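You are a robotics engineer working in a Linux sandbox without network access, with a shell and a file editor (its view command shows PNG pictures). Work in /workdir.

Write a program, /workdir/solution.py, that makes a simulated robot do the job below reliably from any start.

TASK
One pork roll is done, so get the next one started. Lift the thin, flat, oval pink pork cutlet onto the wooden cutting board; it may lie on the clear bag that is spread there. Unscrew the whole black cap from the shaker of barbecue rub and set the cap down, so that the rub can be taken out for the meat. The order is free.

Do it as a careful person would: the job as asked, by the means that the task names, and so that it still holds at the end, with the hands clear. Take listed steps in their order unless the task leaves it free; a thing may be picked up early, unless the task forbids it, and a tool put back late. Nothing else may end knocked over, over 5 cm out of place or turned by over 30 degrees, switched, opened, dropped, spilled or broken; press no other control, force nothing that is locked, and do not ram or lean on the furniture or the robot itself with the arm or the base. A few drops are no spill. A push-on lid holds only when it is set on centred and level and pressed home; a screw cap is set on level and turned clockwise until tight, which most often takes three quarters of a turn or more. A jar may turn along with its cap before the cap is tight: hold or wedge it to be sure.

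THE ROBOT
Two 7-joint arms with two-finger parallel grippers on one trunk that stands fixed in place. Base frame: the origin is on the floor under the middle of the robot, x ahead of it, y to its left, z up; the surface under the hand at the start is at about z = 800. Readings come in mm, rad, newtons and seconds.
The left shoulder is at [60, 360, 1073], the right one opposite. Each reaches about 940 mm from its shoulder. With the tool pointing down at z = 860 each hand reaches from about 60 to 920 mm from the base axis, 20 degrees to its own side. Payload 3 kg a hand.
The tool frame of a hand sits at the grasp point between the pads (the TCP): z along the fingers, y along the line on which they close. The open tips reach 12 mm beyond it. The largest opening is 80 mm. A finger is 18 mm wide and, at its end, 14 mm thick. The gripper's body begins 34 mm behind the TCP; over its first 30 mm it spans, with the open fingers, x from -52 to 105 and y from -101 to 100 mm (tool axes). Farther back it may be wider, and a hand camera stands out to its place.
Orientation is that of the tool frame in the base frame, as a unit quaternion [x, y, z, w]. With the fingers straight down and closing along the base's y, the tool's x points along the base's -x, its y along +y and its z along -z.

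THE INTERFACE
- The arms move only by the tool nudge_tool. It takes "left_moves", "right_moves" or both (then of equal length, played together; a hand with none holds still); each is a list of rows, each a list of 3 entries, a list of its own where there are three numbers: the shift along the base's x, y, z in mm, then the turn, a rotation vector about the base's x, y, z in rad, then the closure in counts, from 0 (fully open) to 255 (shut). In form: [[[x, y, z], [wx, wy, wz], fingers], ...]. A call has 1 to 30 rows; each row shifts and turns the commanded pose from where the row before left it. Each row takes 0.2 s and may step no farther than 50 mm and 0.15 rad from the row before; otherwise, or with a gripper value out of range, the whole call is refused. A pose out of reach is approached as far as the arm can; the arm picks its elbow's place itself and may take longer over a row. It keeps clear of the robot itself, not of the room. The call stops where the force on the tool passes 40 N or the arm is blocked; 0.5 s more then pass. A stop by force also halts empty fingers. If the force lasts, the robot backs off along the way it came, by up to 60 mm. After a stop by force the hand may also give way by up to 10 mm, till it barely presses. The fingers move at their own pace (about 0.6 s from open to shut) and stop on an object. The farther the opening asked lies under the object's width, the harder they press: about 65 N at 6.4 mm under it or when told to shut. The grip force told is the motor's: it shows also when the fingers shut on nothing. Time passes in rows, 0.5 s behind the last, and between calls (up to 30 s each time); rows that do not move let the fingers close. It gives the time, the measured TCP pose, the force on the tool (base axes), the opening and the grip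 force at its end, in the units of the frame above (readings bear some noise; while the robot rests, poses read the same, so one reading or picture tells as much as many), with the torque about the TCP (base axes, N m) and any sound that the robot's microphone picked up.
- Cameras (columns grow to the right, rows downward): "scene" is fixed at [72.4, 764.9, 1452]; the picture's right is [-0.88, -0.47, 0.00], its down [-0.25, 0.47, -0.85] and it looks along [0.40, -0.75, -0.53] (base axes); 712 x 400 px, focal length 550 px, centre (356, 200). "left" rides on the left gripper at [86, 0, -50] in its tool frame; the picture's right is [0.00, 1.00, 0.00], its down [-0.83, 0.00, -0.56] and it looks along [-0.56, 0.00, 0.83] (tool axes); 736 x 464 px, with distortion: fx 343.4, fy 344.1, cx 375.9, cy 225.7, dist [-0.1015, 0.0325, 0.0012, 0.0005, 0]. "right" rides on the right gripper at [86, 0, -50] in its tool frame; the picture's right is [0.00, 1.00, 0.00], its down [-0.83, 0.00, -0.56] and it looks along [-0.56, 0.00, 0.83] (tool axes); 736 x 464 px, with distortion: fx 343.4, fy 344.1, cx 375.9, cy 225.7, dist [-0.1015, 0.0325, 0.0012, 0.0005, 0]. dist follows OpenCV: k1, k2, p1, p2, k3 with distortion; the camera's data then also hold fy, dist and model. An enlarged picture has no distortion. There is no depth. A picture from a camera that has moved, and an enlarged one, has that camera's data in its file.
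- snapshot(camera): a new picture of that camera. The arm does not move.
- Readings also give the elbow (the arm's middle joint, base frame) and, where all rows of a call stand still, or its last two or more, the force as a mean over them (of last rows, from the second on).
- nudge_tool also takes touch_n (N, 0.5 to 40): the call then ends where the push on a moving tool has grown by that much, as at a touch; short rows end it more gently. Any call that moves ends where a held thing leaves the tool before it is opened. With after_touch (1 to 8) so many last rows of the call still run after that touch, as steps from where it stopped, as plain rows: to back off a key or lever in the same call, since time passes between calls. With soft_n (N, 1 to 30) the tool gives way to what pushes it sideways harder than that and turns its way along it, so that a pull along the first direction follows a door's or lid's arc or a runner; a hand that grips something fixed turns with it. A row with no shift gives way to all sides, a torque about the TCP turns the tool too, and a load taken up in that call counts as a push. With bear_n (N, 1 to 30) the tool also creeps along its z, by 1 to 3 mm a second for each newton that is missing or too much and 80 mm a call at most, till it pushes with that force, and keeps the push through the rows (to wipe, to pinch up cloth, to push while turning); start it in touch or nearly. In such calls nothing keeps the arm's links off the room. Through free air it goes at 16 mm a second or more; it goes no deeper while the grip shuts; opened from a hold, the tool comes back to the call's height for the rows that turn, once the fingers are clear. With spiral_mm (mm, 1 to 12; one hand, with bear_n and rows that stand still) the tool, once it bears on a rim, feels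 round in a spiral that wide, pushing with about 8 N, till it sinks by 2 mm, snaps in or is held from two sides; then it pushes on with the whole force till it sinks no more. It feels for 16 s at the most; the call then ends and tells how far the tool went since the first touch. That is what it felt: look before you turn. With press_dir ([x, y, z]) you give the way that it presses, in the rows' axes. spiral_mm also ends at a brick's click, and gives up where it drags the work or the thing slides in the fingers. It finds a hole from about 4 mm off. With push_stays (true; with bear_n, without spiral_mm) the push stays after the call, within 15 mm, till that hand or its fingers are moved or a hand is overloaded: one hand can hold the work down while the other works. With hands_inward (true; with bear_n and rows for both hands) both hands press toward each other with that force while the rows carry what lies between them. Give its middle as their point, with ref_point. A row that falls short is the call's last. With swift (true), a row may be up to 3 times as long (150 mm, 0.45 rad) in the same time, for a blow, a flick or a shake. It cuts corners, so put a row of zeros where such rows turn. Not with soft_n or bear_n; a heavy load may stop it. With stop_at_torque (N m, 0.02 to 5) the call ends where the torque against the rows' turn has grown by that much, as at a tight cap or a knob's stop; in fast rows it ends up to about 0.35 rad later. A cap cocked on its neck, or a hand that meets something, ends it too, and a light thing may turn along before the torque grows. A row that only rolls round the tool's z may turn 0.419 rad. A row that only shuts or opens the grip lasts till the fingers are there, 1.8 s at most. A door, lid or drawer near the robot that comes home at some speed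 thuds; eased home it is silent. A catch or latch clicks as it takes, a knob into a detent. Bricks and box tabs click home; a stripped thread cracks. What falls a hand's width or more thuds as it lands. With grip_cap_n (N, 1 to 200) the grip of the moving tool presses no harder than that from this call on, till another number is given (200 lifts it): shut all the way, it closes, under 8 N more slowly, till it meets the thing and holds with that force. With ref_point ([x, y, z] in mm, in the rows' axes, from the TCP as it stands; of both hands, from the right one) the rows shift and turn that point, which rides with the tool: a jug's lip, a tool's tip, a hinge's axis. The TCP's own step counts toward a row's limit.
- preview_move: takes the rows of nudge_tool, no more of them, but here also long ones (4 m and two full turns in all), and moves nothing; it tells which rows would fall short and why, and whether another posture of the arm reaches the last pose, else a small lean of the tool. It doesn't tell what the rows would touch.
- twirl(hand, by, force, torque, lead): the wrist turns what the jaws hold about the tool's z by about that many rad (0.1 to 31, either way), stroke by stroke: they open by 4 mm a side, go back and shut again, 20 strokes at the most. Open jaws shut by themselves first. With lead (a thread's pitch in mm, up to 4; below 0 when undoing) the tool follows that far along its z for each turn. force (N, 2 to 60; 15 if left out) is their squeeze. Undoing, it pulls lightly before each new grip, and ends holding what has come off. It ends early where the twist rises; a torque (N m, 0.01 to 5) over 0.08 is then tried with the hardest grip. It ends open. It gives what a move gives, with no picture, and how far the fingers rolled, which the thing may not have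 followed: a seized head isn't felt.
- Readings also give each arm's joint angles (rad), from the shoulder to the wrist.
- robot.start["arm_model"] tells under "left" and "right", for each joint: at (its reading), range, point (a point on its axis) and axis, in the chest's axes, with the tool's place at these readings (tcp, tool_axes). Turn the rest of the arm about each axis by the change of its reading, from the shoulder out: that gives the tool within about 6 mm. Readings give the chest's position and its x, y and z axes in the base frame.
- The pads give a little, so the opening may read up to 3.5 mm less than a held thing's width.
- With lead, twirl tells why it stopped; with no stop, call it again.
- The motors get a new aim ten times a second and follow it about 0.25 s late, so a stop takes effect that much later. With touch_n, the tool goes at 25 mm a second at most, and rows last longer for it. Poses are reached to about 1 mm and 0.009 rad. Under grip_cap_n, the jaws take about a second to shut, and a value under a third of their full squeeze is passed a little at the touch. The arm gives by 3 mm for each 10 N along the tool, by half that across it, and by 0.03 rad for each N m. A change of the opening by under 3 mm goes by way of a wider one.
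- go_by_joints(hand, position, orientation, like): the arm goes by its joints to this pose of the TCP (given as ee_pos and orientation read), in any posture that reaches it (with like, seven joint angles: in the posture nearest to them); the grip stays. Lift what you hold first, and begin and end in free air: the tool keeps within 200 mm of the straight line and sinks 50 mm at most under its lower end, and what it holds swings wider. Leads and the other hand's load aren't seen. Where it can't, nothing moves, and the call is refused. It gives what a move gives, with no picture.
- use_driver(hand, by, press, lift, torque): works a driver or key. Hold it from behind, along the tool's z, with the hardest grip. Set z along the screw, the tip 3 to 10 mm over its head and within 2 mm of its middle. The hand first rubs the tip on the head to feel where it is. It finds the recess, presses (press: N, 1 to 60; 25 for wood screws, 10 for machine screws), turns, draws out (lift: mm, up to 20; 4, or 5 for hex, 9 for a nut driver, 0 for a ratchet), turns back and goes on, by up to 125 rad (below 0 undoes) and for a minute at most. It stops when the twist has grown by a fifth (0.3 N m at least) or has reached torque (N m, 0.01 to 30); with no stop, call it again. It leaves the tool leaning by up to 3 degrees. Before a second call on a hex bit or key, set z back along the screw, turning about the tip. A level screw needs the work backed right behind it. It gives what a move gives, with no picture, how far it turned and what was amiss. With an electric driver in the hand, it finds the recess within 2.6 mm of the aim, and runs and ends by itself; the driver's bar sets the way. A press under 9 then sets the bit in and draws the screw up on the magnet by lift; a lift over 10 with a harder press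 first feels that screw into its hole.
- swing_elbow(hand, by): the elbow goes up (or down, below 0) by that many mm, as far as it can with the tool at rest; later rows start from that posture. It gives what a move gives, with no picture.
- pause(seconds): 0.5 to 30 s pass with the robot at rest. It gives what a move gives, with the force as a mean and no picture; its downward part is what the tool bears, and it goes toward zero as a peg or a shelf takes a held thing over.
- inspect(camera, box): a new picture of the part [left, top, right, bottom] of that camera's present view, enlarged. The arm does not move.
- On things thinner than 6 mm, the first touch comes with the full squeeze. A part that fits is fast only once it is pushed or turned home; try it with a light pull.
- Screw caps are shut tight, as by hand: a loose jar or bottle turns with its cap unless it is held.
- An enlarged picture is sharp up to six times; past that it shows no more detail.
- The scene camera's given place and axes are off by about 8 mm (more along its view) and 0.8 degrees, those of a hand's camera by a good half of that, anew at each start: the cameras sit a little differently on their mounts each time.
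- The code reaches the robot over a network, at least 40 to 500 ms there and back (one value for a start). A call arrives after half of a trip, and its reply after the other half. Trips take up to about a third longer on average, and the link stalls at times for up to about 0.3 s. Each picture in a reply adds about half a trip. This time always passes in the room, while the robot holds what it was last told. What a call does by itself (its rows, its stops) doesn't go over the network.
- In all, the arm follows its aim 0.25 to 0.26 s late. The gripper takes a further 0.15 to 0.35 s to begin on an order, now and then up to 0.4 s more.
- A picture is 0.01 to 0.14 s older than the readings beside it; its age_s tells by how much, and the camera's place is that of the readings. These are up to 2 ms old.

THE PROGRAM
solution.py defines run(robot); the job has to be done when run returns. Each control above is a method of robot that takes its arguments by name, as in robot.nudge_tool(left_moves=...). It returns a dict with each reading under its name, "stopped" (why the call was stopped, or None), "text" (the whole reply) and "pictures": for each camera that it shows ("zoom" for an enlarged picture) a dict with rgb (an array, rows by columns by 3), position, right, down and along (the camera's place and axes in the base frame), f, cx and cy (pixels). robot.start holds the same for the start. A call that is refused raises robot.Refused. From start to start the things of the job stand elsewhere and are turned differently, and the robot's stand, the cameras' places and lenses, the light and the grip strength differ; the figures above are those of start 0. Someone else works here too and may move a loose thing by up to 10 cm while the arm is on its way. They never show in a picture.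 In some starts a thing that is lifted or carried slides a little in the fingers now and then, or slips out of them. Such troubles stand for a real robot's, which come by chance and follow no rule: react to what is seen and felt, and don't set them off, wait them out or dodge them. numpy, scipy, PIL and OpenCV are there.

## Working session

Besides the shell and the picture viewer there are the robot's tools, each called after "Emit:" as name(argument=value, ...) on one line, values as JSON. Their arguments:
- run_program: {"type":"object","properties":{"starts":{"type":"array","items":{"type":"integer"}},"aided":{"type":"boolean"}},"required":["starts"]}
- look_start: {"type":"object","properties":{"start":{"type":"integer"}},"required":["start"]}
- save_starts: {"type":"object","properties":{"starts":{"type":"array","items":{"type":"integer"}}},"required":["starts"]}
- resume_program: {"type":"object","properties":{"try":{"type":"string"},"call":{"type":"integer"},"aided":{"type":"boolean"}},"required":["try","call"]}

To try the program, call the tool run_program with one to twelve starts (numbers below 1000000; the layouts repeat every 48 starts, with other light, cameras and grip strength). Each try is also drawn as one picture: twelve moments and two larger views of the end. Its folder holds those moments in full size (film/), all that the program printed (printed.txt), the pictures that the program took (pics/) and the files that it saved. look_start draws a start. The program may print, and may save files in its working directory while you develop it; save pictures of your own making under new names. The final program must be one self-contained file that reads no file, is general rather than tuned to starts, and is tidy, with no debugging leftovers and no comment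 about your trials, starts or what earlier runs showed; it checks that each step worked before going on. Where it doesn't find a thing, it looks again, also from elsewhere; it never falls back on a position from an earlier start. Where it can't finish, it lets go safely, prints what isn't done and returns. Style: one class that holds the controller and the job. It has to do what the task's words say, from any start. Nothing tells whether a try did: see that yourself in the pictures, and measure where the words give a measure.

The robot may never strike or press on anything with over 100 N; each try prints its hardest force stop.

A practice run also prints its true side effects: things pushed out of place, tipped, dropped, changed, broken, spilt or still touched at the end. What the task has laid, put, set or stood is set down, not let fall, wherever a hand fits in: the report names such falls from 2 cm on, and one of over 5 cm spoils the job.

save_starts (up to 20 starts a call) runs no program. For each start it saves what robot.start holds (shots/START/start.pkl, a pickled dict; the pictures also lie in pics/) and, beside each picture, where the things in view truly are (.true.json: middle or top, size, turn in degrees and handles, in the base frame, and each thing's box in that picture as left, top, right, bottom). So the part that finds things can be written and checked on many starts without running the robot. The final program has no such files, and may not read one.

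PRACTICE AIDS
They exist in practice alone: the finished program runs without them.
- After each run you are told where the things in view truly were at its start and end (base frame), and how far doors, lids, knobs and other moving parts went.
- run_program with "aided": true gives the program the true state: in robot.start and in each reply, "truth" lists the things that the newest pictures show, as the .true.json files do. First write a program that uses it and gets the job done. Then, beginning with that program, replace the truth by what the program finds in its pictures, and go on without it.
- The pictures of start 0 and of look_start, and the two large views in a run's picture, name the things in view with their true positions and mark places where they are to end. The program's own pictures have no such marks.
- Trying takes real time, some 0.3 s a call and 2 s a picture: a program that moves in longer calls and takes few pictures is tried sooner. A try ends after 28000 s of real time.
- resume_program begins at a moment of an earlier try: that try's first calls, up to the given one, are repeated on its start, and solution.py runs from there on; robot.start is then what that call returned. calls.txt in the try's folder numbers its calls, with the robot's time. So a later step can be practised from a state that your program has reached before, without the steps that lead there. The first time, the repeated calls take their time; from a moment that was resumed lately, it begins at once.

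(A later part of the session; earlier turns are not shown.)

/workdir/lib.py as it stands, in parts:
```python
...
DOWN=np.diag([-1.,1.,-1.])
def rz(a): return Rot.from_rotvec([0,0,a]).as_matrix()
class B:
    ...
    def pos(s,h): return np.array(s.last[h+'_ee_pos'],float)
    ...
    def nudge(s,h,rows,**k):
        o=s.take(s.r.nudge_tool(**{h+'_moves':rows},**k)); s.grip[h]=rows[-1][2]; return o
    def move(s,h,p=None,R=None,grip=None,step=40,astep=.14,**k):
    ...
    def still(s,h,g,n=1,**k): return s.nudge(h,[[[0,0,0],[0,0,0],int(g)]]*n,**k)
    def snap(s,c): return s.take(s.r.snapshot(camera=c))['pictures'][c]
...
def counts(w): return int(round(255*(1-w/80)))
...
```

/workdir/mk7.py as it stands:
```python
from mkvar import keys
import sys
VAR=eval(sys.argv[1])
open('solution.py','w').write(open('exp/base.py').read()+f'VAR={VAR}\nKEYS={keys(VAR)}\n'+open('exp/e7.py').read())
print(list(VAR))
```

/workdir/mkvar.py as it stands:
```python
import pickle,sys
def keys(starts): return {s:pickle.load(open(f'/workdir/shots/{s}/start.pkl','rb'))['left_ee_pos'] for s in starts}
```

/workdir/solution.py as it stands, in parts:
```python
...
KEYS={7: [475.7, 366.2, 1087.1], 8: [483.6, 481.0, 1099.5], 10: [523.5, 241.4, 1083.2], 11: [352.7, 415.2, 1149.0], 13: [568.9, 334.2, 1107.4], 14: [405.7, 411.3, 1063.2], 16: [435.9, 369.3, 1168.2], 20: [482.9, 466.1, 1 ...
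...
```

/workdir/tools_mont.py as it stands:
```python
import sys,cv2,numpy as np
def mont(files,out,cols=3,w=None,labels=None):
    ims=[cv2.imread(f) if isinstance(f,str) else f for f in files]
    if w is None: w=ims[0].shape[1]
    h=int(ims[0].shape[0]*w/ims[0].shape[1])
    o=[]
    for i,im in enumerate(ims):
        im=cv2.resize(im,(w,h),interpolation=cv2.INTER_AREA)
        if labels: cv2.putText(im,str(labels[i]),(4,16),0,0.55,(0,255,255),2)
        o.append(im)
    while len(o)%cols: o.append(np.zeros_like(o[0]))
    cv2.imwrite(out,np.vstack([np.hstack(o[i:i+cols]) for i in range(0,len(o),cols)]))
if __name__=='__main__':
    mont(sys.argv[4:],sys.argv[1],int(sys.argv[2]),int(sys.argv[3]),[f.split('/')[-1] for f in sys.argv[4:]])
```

Emit:
run_program(starts=[7,8,10,11,13,14,16,20], aided=true)

```text
start 7: the program ran to its end; ended at 14 s after 13 calls; force stops 0; side effects: none; picture: runs/011_start7/film.png
truly, at the start (base frame, mm): pounded pork cutlet middle [399.0, 304.0, 804.0]; cutting board top [840.0, 387.0, 820.0], turned -90.0 degrees; sauce flip lid middle [659.0, 20.0, 991.0], turned to -0.0 degrees (shut 0.0, open 150.0); barbecue sauce bottle middle [660.0, 20.0, 893.0], turned -90.0 degrees; steel sauce bowl middle [690.0, -85.0, 826.0], turned -90.0 degrees; pastry brush middle [575.0, -60.0, 806.0], turned -90.0 degrees; button middle [505.0, 70.0, 817.0], slid to -0.0 (shut 0.0, open 2.0); probe thermometer middle [505.0, -15.0, 808.0], turned -90.0 degrees; shaker flap middle [314.0, -80.0, 947.0], turned to 62.0 degrees (shut 0.0, open 130.0); black sifter cap middle [321.0, -79.0, 925.0], turned -154.0 degrees; slab of sliced bacon middle [604.0, 574.0, 826.0]; clear zip bag middle [716.0, 387.0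, 820.0]; bacon wrapper middle [596.0, 598.0, 818.0]; bacon-wrapped pork roll middle [630.0, -292.0, 826.0]; ham slice middle [737.0, -237.0, 803.0]; tongs middle [518.0, -286.0, 815.0], turned -90.0 degrees
truly, at the end (base frame, mm): pounded pork cutlet middle [400.0, 304.0, 804.0]; cutting board top [840.0, 387.0, 820.0], turned -90.0 degrees; barbecue rub shaker middle [321.0, -79.0, 865.0], turned -154.0 degrees; sauce flip lid middle [659.0, 20.0, 991.0], turned to -0.0 degrees (shut 0.0, open 150.0); barbecue sauce bottle middle [660.0, 20.0, 893.0], turned -90.0 degrees; button middle [505.0, 70.0, 817.0], slid to -0.0 (shut 0.0, open 2.0); steel sauce bowl middle [690.0, -85.0, 826.0], turned -90.0 degrees; pastry brush middle [575.0, -60.0, 806.0], turned -90.0 degrees; probe thermometer middle [505.0, -15.0, 808.0], turned -90.0 degrees; shaker flap middle [314.0, -80.0, 947.0], turned to 62.0 degrees (shut 0.0, open 130.0); black sifter cap middle [321.0, -79.0, 925.0], turned -154.0 degrees; clear zip bag middle [716.0, 387.0, 820.0]; slab of sliced bacon middle [604.0, 574.0, 826.0]; bacon wrapper middle [596.0, 598.0, 818.0]; bacon-wrapped pork roll middle [630.0, -292.0, 826.0]; ham slice middle [737.0, -237.0, 803.0]
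truly, parts that move: sauce flip lid turns from 0 (shut) to 150 (open) degrees: -0 at the start, -0 to -0 on the way, -0 at the end; button slides from 0 (shut) to 2 (open) mm: -0 at the start, -0 to -0 on the way, -0 at the end; shaker flap turns from 0 (shut) to 130 (open) degrees: 62 at the start, 62 to 62 on the way, 62 at the end
(0, 0) 0 0 30 20 [0] 200 z0 820.3 z1 818.3 [818.2 w0.0 g42.4 F19.5] -> w0.0 g42.4 LOST [400.0, 304.0, 804.0] [804.0, 804.0, 804.0, 804.0]

start 8: the program ran to its end; ended at 27 s after 16 calls; force stops 0; side effects: none; picture: runs/011_start8/film.png
truly, at the start (base frame, mm): pounded pork cutlet middle [499.0, 404.0, 804.0]; cutting board top [940.0, 487.0, 820.0], turned -90.0 degrees; barbecue rub shaker middle [383.0, 106.0, 865.0], turned -77.0 degrees; shaker flap middle [382.0, 99.0, 947.0], turned to 62.0 degrees (shut 0.0, open 130.0); black sifter cap middle [383.0, 106.0, 925.0], turned -77.0 degrees; probe thermometer middle [605.0, 85.0, 808.0], turned -90.0 degrees; button middle [605.0, 170.0, 817.0], slid to -0.0 (shut 0.0, open 2.0); sauce flip lid middle [759.0, 120.0, 991.0], turned to -0.0 degrees (shut 0.0, open 150.0); pastry brush middle [675.0, 40.0, 806.0], turned -90.0 degrees; slab of sliced bacon middle [704.0, 674.0, 826.0]; barbecue sauce bottle middle [760.0, 120.0, 893.0], turned -90.0 degrees; tongs middle [618.0, -186.0, 815.0], turned -90.0 degrees; bacon wrapper middle [696.0, 698.0, 818.0]; clear zip bag middle [817.0, 487.0, 820.0]
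truly, at the end (base frame, mm): pounded pork cutlet middle [496.0, 407.0, 804.0]; cutting board top [940.0, 487.0, 820.0], turned -90.0 degrees; barbecue rub shaker middle [383.0, 106.0, 865.0], turned -77.0 degrees; shaker flap middle [382.0, 99.0, 947.0], turned to 62.0 degrees (shut 0.0, open 130.0); black sifter cap middle [383.0, 106.0, 925.0], turned -77.0 degrees; button middle [605.0, 170.0, 817.0], slid to -0.0 (shut 0.0, open 2.0); probe thermometer middle [605.0, 85.0, 808.0], turned -90.0 degrees; clear zip bag middle [817.0, 487.0, 820.0]; slab of sliced bacon middle [704.0, 674.0, 826.0]; sauce flip lid middle [759.0, 120.0, 991.0], turned to -0.0 degrees (shut 0.0, open 150.0); pastry brush middle [675.0, 40.0, 806.0], turned -90.0 degrees; bacon wrapper middle [696.0, 698.0, 818.0]; barbecue sauce bottle middle [760.0, 120.0, 893.0], turned -90.0 degrees; tongs middle [618.0, -186.0, 815.0], turned -90.0 degrees
truly, parts that move: shaker flap turns from 0 (shut) to 130 (open) degrees: 62 at the start, 62 to 62 on the way, 62 at the end; button slides from 0 (shut) to 2 (open) mm: -0 at the start, -0 to -0 on the way, -0 at the end; sauce flip lid turns from 0 (shut) to 150 (open) degrees: -0 at the start, -0 to -0 on the way, -0 at the end
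(0, 0) 0 0 45 25 [0] 200 z0 820.3 z1 818.4 [817.1 w0.6 g13.3 F24.6] -> w0.6 g12.9 held [498.0, 405.0, 897.0] [896.0, 891.0, 895.0, 891.0] shake None [500.0, 405.0, 897.0]

start 10: the program ran to its end; ended at 30 s after 16 calls; force stops 0; side effects: none; picture: runs/011_start10/film.png
truly, at the start (base frame, mm): pounded pork cutlet middle [499.0, 204.0, 804.0]; cutting board top [940.0, 287.0, 820.0], turned -90.0 degrees; barbecue rub shaker middle [523.0, -93.0, 865.0], turned 67.0 degrees; sauce flip lid middle [759.0, -80.0, 991.0], turned to -0.0 degrees (shut 0.0, open 150.0); shaker flap middle [527.0, -88.0, 947.0], turned to 62.0 degrees (shut 0.0, open 130.0); black sifter cap middle [523.0, -93.0, 925.0], turned 67.0 degrees; barbecue sauce bottle middle [760.0, -80.0, 893.0], turned -90.0 degrees; pastry brush middle [675.0, -160.0, 806.0], turned -90.0 degrees; steel sauce bowl middle [790.0, -185.0, 826.0], turned -90.0 degrees; tongs middle [618.0, -386.0, 815.0], turned -90.0 degrees; button middle [605.0, -30.0, 817.0], slid to -0.0 (shut 0.0, open 2.0); probe thermometer middle [605.0, -115.0, 808.0], turned -90.0 degrees; slab of sliced bacon middle [704.0, 474.0, 826.0]; bacon-wrapped pork roll middle [730.0, -392.0, 826.0]; clear zip bag middle [817.0, 287.0, 820.0]; bacon wrapper middle [696.0, 498.0, 818.0]
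truly, at the end (base frame, mm): pounded pork cutlet middle [499.0, 204.0, 804.0]; cutting board top [940.0, 287.0, 820.0], turned -90.0 degrees; barbecue rub shaker middle [523.0, -93.0, 865.0], turned 67.0 degrees; sauce flip lid middle [759.0, -80.0, 991.0], turned to -0.0 degrees (shut 0.0, open 150.0); shaker flap middle [527.0, -88.0, 947.0], turned to 62.0 degrees (shut 0.0, open 130.0); button middle [605.0, -30.0, 817.0], slid to -0.0 (shut 0.0, open 2.0); black sifter cap middle [523.0, -93.0, 925.0], turned 67.0 degrees; probe thermometer middle [605.0, -115.0, 808.0], turned -90.0 degrees; barbecue sauce bottle middle [760.0, -80.0, 893.0], turned -90.0 degrees; pastry brush middle [675.0, -160.0, 806.0], turned -90.0 degrees; clear zip bag middle [817.0, 287.0, 820.0]; slab of sliced bacon middle [704.0, 474.0, 826.0]; steel sauce bowl middle [790.0, -185.0, 826.0], turned -90.0 degrees; bacon wrapper middle [696.0, 498.0, 818.0]; tongs middle [618.0, -386.0, 815.0], turned -90.0 degrees; bacon-wrapped pork roll middle [730.0, -392.0, 826.0]
truly, parts that move: sauce flip lid turns from 0 (shut) to 150 (open) degrees: -0 at the start, -0 to -0 on the way, -0 at the end; shaker flap turns from 0 (shut) to 130 (open) degrees: 62 at the start, 62 to 62 on the way, 62 at the end; button slides from 0 (shut) to 2 (open) mm: -0 at the start, -0 to -0 on the way, -0 at the end
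(0, 0) 90 0 50 25 [0] 200 z0 820.3 z1 817.6 [816.7 w0.3 g65.3 F25.6] -> w0.3 g64.9 held [501.0, 206.0, 896.0] [870.0, 898.0, 895.0, 891.0] shake None [501.0, 206.0, 896.0]

start 11: the program ran to its end; ended at 29 s after 17 calls; force stops 0; side effects: none; picture: runs/011_start11/film.png
truly, at the start (base frame, mm): pounded pork cutlet middle [399.0, 304.0, 804.0]; cutting board top [840.0, 387.0, 820.0], turned -90.0 degrees; barbecue rub shaker middle [228.0, 5.0, 865.0], turned 97.0 degrees; sauce flip lid middle [659.0, 20.0, 991.0], turned to -0.0 degrees (shut 0.0, open 150.0); barbecue sauce bottle middle [660.0, 20.0, 893.0], turned -90.0 degrees; button middle [505.0, 70.0, 817.0], slid to -0.0 (shut 0.0, open 2.0); shaker flap middle [229.0, 12.0, 947.0], turned to 62.0 degrees (shut 0.0, open 130.0); probe thermometer middle [505.0, -15.0, 808.0], turned -90.0 degrees; black sifter cap middle [228.0, 5.0, 925.0], turned 97.0 degrees; pastry brush middle [575.0, -60.0, 806.0], turned -90.0 degrees; steel sauce bowl middle [690.0, -85.0, 826.0], turned -90.0 degrees; tongs middle [518.0, -286.0, 815.0], turned -90.0 degrees; slab of sliced bacon middle [604.0, 574.0, 826.0]; bacon wrapper middle [596.0, 598.0, 818.0]
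truly, at the end (base frame, mm): pounded pork cutlet middle [401.0, 305.0, 804.0]; cutting board top [840.0, 387.0, 820.0], turned -90.0 degrees; barbecue rub shaker middle [228.0, 5.0, 865.0], turned 97.0 degrees; sauce flip lid middle [659.0, 20.0, 991.0], turned to -0.0 degrees (shut 0.0, open 150.0); barbecue sauce bottle middle [660.0, 20.0, 893.0], turned -90.0 degrees; button middle [505.0, 70.0, 817.0], slid to -0.0 (shut 0.0, open 2.0); shaker flap middle [229.0, 12.0, 947.0], turned to 62.0 degrees (shut 0.0, open 130.0); probe thermometer middle [505.0, -15.0, 808.0], turned -90.0 degrees; black sifter cap middle [228.0, 5.0, 925.0], turned 97.0 degrees; pastry brush middle [575.0, -60.0, 806.0], turned -90.0 degrees; clear zip bag middle [716.0, 387.0, 820.0]; slab of sliced bacon middle [604.0, 574.0, 826.0]; bacon wrapper middle [596.0, 598.0, 818.0]; steel sauce bowl middle [690.0, -85.0, 826.0], turned -90.0 degrees; tongs middle [518.0, -286.0, 815.0], turned -90.0 degrees
truly, parts that move: sauce flip lid turns from 0 (shut) to 150 (open) degrees: -0 at the start, -0 to -0 on the way, -0 at the end; button slides from 0 (shut) to 2 (open) mm: -0 at the start, -0 to -0 on the way, -0 at the end; shaker flap turns from 0 (shut) to 130 (open) degrees: 62 at the start, 62 to 62 on the way, 62 at the end
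(0, 0) 0 0 45 25 [25, 6] 200 z0 820.2 z1 817.9 [819.7 w27.2 g2.8 F5.0] [819.5 w5.0 g0.9 F7.2] -> w4.9 g0.1 held [401.0, 305.0, 804.0] [804.0, 804.0, 804.0, 804.0] shake None [401.0, 305.0, 804.0]

start 13: the program ran to its end; ended at 28 s after 16 calls; force stops 0; side effects: none; picture: runs/011_start13/film.png
truly, at the start (base frame, mm): pounded pork cutlet middle [499.0, 204.0, 804.0]; cutting board top [940.0, 287.0, 820.0], turned -90.0 degrees; barbecue rub shaker middle [505.0, -85.0, 865.0], turned -62.0 degrees; shaker flap middle [506.0, -92.0, 947.0], turned to 62.0 degrees (shut 0.0, open 130.0); sauce flip lid middle [759.0, -80.0, 991.0], turned to -0.0 degrees (shut 0.0, open 150.0); black sifter cap middle [505.0, -85.0, 925.0], turned -62.0 degrees; barbecue sauce bottle middle [760.0, -80.0, 893.0], turned -90.0 degrees; pastry brush middle [675.0, -160.0, 806.0], turned -90.0 degrees; probe thermometer middle [605.0, -115.0, 808.0], turned -90.0 degrees; button middle [605.0, -30.0, 817.0], slid to -0.0 (shut 0.0, open 2.0); slab of sliced bacon middle [704.0, 474.0, 826.0]; steel sauce bowl middle [790.0, -185.0, 826.0], turned -90.0 degrees; bacon wrapper middle [696.0, 498.0, 818.0]; tongs middle [618.0, -386.0, 815.0], turned -90.0 degrees; bacon-wrapped pork roll middle [730.0, -392.0, 826.0]; clear zip bag middle [817.0, 287.0, 820.0]
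truly, at the end (base frame, mm): pounded pork cutlet middle [494.0, 168.0, 816.0]; cutting board top [940.0, 287.0, 820.0], turned -90.0 degrees; barbecue rub shaker middle [505.0, -85.0, 865.0], turned -62.0 degrees; shaker flap middle [506.0, -92.0, 947.0], turned to 62.0 degrees (shut 0.0, open 130.0); sauce flip lid middle [759.0, -80.0, 991.0], turned to -0.0 degrees (shut 0.0, open 150.0); black sifter cap middle [505.0, -85.0, 925.0], turned -62.0 degrees; barbecue sauce bottle middle [760.0, -80.0, 893.0], turned -90.0 degrees; button middle [605.0, -30.0, 817.0], slid to -0.0 (shut 0.0, open 2.0); pastry brush middle [675.0, -160.0, 806.0], turned -90.0 degrees; probe thermometer middle [605.0, -115.0, 808.0], turned -90.0 degrees; steel sauce bowl middle [790.0, -185.0, 826.0], turned -90.0 degrees; tongs middle [618.0, -386.0, 815.0], turned -90.0 degrees; clear zip bag middle [817.0, 287.0, 820.0]; slab of sliced bacon middle [704.0, 474.0, 826.0]; bacon wrapper middle [696.0, 498.0, 818.0]; bacon-wrapped pork roll middle [730.0, -392.0, 826.0]
truly, parts that move: shaker flap turns from 0 (shut) to 130 (open) degrees: 62 at the start, 62 to 62 on the way, 62 at the end; sauce flip lid turns from 0 (shut) to 150 (open) degrees: -0 at the start, -0 to -0 on the way, -0 at the end; button slides from 0 (shut) to 2 (open) mm: -0 at the start, -0 to -0 on the way, -0 at the end
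(0, -60) 90 0 80 3 [10] 200 z0 813.5 z1 813.4 [813.6 w9.2 g4.5 F1.5] -> w9.1 g2.8 held [488.0, 178.0, 877.0] [858.0, 855.0, 836.0, 919.0] shake None [484.0, 172.0, 868.0]

start 14: the program ran to its end; ended at 32 s after 16 calls; force stops 1, the hardest at 40 N; side effects: none; picture: runs/011_start14/film.png
truly, at the start (base frame, mm): pounded pork cutlet middle [399.0, 304.0, 804.0]; cutting board top [840.0, 387.0, 820.0], turned -90.0 degrees; barbecue rub shaker middle [363.0, 7.0, 865.0], turned -153.0 degrees; sauce flip lid middle [659.0, 20.0, 991.0], turned to -0.0 degrees (shut 0.0, open 150.0); barbecue sauce bottle middle [660.0, 20.0, 893.0], turned -90.0 degrees; shaker flap middle [356.0, 6.0, 947.0], turned to 62.0 degrees (shut 0.0, open 130.0); black sifter cap middle [363.0, 7.0, 925.0], turned -153.0 degrees; slab of sliced bacon middle [604.0, 574.0, 826.0]; steel sauce bowl middle [690.0, -85.0, 826.0], turned -90.0 degrees; pastry brush middle [575.0, -60.0, 806.0], turned -90.0 degrees; button middle [505.0, 70.0, 817.0], slid to -0.0 (shut 0.0, open 2.0); probe thermometer middle [505.0, -15.0, 808.0], turned -90.0 degrees; bacon wrapper middle [596.0, 598.0, 818.0]; clear zip bag middle [717.0, 387.0, 820.0]; bacon-wrapped pork roll middle [630.0, -292.0, 826.0]; tongs middle [518.0, -286.0, 815.0], turned -90.0 degrees
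truly, at the end (base frame, mm): pounded pork cutlet middle [388.0, 274.0, 804.0]; cutting board top [840.0, 387.0, 820.0], turned -90.0 degrees; barbecue rub shaker middle [363.0, 7.0, 865.0], turned -153.0 degrees; sauce flip lid middle [659.0, 20.0, 991.0], turned to -0.0 degrees (shut 0.0, open 150.0); barbecue sauce bottle middle [660.0, 20.0, 893.0], turned -90.0 degrees; button middle [505.0, 70.0, 817.0], slid to -0.0 (shut 0.0, open 2.0); black sifter cap middle [363.0, 7.0, 925.0], turned -153.0 degrees; shaker flap middle [356.0, 6.0, 947.0], turned to 62.0 degrees (shut 0.0, open 130.0); probe thermometer middle [505.0, -15.0, 808.0], turned -90.0 degrees; pastry brush middle [575.0, -60.0, 806.0], turned -90.0 degrees; steel sauce bowl middle [690.0, -85.0, 826.0], turned -90.0 degrees; clear zip bag middle [717.0, 387.0, 820.0]; slab of sliced bacon middle [604.0, 574.0, 826.0]; bacon wrapper middle [596.0, 598.0, 818.0]; bacon-wrapped pork roll middle [630.0, -292.0, 826.0]; tongs middle [518.0, -286.0, 815.0], turned -90.0 degrees
truly, parts that move: sauce flip lid turns from 0 (shut) to 150 (open) degrees: -0 at the start, -0 to -0 on the way, -0 at the end; shaker flap turns from 0 (shut) to 130 (open) degrees: 62 at the start, 62 to 62 on the way, 62 at the end; button slides from 0 (shut) to 2 (open) mm: -0 at the start, -0 to -0 on the way, -0 at the end
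(0, -60) 90 0 80 3 [0] 20 z0 812.9 z1 813.3 [813.1 w0.6 g39.2 F5.9] -> w0.6 g39.2 held [395.0, 279.0, 875.0] [861.0, 834.0, 843.0, 915.0] shake None [394.0, 277.0, 875.0]

start 16: the program ran to its end; ended at 29 s after 16 calls; force stops 1, the hardest at 40 N; side effects: none; picture: runs/011_start16/film.png
truly, at the start (base frame, mm): pounded pork cutlet middle [399.0, 304.0, 804.0]; cutting board top [840.0, 387.0, 820.0], turned -90.0 degrees; barbecue rub shaker middle [354.0, -32.0, 865.0], turned 115.0 degrees; shaker flap middle [353.0, -25.0, 947.0], turned to 62.0 degrees (shut 0.0, open 130.0); black sifter cap middle [354.0, -32.0, 925.0], turned 115.0 degrees; sauce flip lid middle [659.0, 20.0, 991.0], turned to -0.0 degrees (shut 0.0, open 150.0); probe thermometer middle [505.0, -15.0, 808.0], turned -90.0 degrees; button middle [505.0, 70.0, 817.0], slid to -0.0 (shut 0.0, open 2.0); barbecue sauce bottle middle [660.0, 20.0, 893.0], turned -90.0 degrees; pastry brush middle [575.0, -60.0, 806.0], turned -90.0 degrees; tongs middle [518.0, -286.0, 815.0], turned -90.0 degrees; steel sauce bowl middle [690.0, -85.0, 826.0], turned -90.0 degrees; bacon-wrapped pork roll middle [630.0, -292.0, 826.0]; slab of sliced bacon middle [604.0, 574.0, 826.0]; bacon wrapper middle [596.0, 598.0, 818.0]; clear zip bag middle [716.0, 387.0, 820.0]
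truly, at the end (base frame, mm): pounded pork cutlet middle [397.0, 304.0, 804.0]; cutting board top [840.0, 387.0, 820.0], turned -90.0 degrees; barbecue rub shaker middle [354.0, -32.0, 865.0], turned 115.0 degrees; shaker flap middle [353.0, -25.0, 947.0], turned to 62.0 degrees (shut 0.0, open 130.0); black sifter cap middle [354.0, -32.0, 925.0], turned 115.0 degrees; sauce flip lid middle [659.0, 20.0, 991.0], turned to -0.0 degrees (shut 0.0, open 150.0); button middle [505.0, 70.0, 817.0], slid to -0.0 (shut 0.0, open 2.0); probe thermometer middle [505.0, -15.0, 808.0], turned -90.0 degrees; barbecue sauce bottle middle [660.0, 20.0, 893.0], turned -90.0 degrees; pastry brush middle [575.0, -60.0, 806.0], turned -90.0 degrees; clear zip bag middle [716.0, 387.0, 820.0]; slab of sliced bacon middle [604.0, 574.0, 826.0]; bacon wrapper middle [596.0, 598.0, 818.0]; tongs middle [518.0, -286.0, 815.0], turned -90.0 degrees; steel sauce bowl middle [690.0, -85.0, 826.0], turned -90.0 degrees; bacon-wrapped pork roll middle [630.0, -292.0, 826.0]
truly, parts that move: shaker flap turns from 0 (shut) to 130 (open) degrees: 62 at the start, 62 to 62 on the way, 62 at the end; sauce flip lid turns from 0 (shut) to 150 (open) degrees: -0 at the start, -0 to -0 on the way, -0 at the end; button slides from 0 (shut) to 2 (open) mm: -0 at the start, -0 to -0 on the way, -0 at the end
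(-25, 0) 90 7 55 15 [0] 20 z0 817.3 z1 816.5 [816.7 w49.1 g0.5 F2.5] -> w18.1 g0.1 held [397.0, 304.0, 804.0] [804.0, 803.0, 804.0, 804.0] shake None [397.0, 304.0, 804.0]

start 20: the program ran to its end; ended at 19 s after 13 calls; force stops 0; side effects: none; picture: runs/011_start20/film.png
truly, at the start (base frame, mm): pounded pork cutlet middle [399.0, 304.0, 804.0]; cutting board top [840.0, 387.0, 820.0], turned -90.0 degrees; barbecue rub shaker middle [313.0, -59.0, 865.0], turned 177.0 degrees; sauce flip lid middle [659.0, 20.0, 991.0], turned to -0.0 degrees (shut 0.0, open 150.0); barbecue sauce bottle middle [660.0, 20.0, 893.0], turned -90.0 degrees; shaker flap middle [307.0, -57.0, 947.0], turned to 62.0 degrees (shut 0.0, open 130.0); black sifter cap middle [313.0, -59.0, 925.0], turned 177.0 degrees; pastry brush middle [575.0, -60.0, 806.0], turned -90.0 degrees; probe thermometer middle [505.0, -15.0, 808.0], turned -90.0 degrees; button middle [505.0, 70.0, 817.0], slid to -0.0 (shut 0.0, open 2.0); steel sauce bowl middle [690.0, -85.0, 826.0], turned -90.0 degrees; slab of sliced bacon middle [604.0, 574.0, 826.0]; bacon wrapper middle [596.0, 598.0, 818.0]; tongs middle [518.0, -286.0, 815.0], turned -90.0 degrees; bacon-wrapped pork roll middle [630.0, -292.0, 826.0]; clear zip bag middle [716.0, 387.0, 820.0]
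truly, at the end (base frame, mm): pounded pork cutlet middle [399.0, 305.0, 804.0]; cutting board top [840.0, 387.0, 820.0], turned -90.0 degrees; barbecue rub shaker middle [313.0, -59.0, 865.0], turned 177.0 degrees; sauce flip lid middle [659.0, 20.0, 991.0], turned to -0.0 degrees (shut 0.0, open 150.0); barbecue sauce bottle middle [660.0, 20.0, 893.0], turned -90.0 degrees; shaker flap middle [307.0, -57.0, 947.0], turned to 62.0 degrees (shut 0.0, open 130.0); black sifter cap middle [313.0, -59.0, 925.0], turned 177.0 degrees; button middle [505.0, 70.0, 817.0], slid to -0.0 (shut 0.0, open 2.0); pastry brush middle [575.0, -60.0, 806.0], turned -90.0 degrees; probe thermometer middle [505.0, -15.0, 808.0], turned -90.0 degrees; steel sauce bowl middle [690.0, -85.0, 826.0], turned -90.0 degrees; clear zip bag middle [716.0, 387.0, 820.0]; slab of sliced bacon middle [604.0, 574.0, 826.0]; tongs middle [518.0, -286.0, 815.0], turned -90.0 degrees; bacon wrapper middle [596.0, 598.0, 818.0]; bacon-wrapped pork roll middle [630.0, -292.0, 826.0]
truly, parts that move: sauce flip lid turns from 0 (shut) to 150 (open) degrees: -0 at the start, -0 to -0 on the way, -0 at the end; shaker flap turns from 0 (shut) to 130 (open) degrees: 62 at the start, 62 to 62 on the way, 62 at the end; button slides from 0 (shut) to 2 (open) mm: -0 at the start, -0 to -0 on the way, -0 at the end
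(-25, 0) 90 -7 55 15 [0] 20 z0 824.8 z1 821.8 [818.5 w0.2 g11.0 F14.4] -> w0.2 g10.8 LOST [381.0, 304.0, 804.0] [804.0, 803.0, 804.0, 804.0]
```

```bash
cd /workdir; python3 tools_mont.py v/a.png 8 250 $(ls runs/01[1-8]*/pics/*.png | grep -v /000_)
```

```text
(no output)
```

View /workdir/v/a.png

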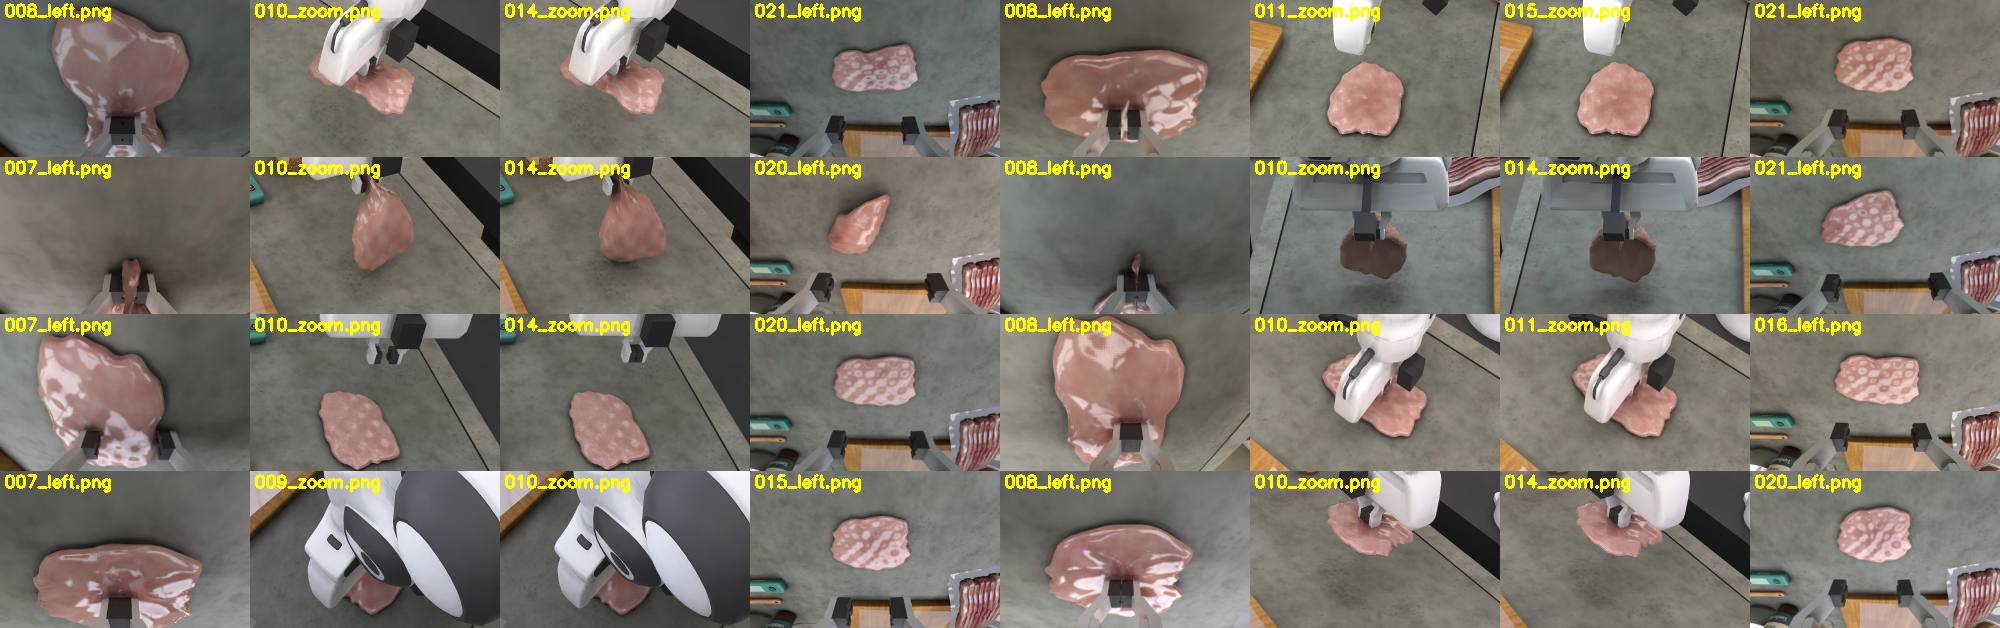

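```bash
cd /workdir; cat > exp/e7.py <<'E'
def trial(b,off,yaw,w,bear,cap,mode):
    t=b.truth['pounded pork cutlet']; c=np.array(t['centre'])
    R=rz(np.radians(yaw))@DOWN; x,y=c[0]+off[0],c[1]+off[1]
    b.move('left',[x,y,900],R,grip=counts(w))
    b.move('left',[x,y,832],R)
    b.move('left',[x,y,800],R,step=5,touch_n=3); s=f"z0 {b.pos('left')[2]} "
    b.still('left',counts(w),3,bear_n=bear); s+=f"z1 {b.pos('left')[2]} F{b.last['left_contact_force'][2]} "
    if mode=='bear': o=b.still('left',255,4,bear_n=bear,grip_cap_n=cap)
    else: o=b.still('left',255,8,grip_cap_n=cap)
    l=dict(b.last); s+=f"[{l['left_ee_pos'][2]} w{l['left_gripper_width']} g{l['left_grip_force']} F{l['left_contact_force'][2]} {(o['stopped'] or '')[:60]}] "
    o=b.move('left',b.pos('left')+[0,0,80],step=10); l2=dict(b.last); g=b.grip['left']
    b.snap('left'); t=b.truth['pounded pork cutlet']
    s+=f"-> w{l2['left_gripper_width']} g{l2['left_grip_force']} {'LOST' if o['stopped'] else 'held'} {t['centre'][2]}"
    if not o['stopped']:
        o=b.nudge('left',[[[d,0,0],[0,0,0],g] for d in (45,-45,45,-45)]); b.still('left',g,15)
        s+=f" shake {o['stopped']}"
        b.move('left',[x,y,824],R,step=8)
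    b.still('left',counts(w))
    b.move('left',b.pos('left')+[0,0,60]); b.snap('left')
    print(np.round(off),yaw,w,bear,cap,mode,s)
def run(robot):
    b=B(robot)
    k=min(VAR,key=lambda k:np.linalg.norm(np.array(KEYS[k])-b.pos('left')))
    rng=np.random.default_rng(k)
    for dy in (0,-33,33):
        trial(b,rng.uniform(-6,6,2)+[0,dy],90+round(rng.uniform(-15,15)),*VAR[k])
E
python3 mk7.py "{7:(55,30,200,'bear'),8:(55,30,200,'bear'),11:(55,30,200,'bear'),13:(55,30,200,'plain'),14:(55,30,25,'plain'),16:(55,30,25,'bear')}"
```

```text
[7, 8, 11, 13, 14, 16]
```

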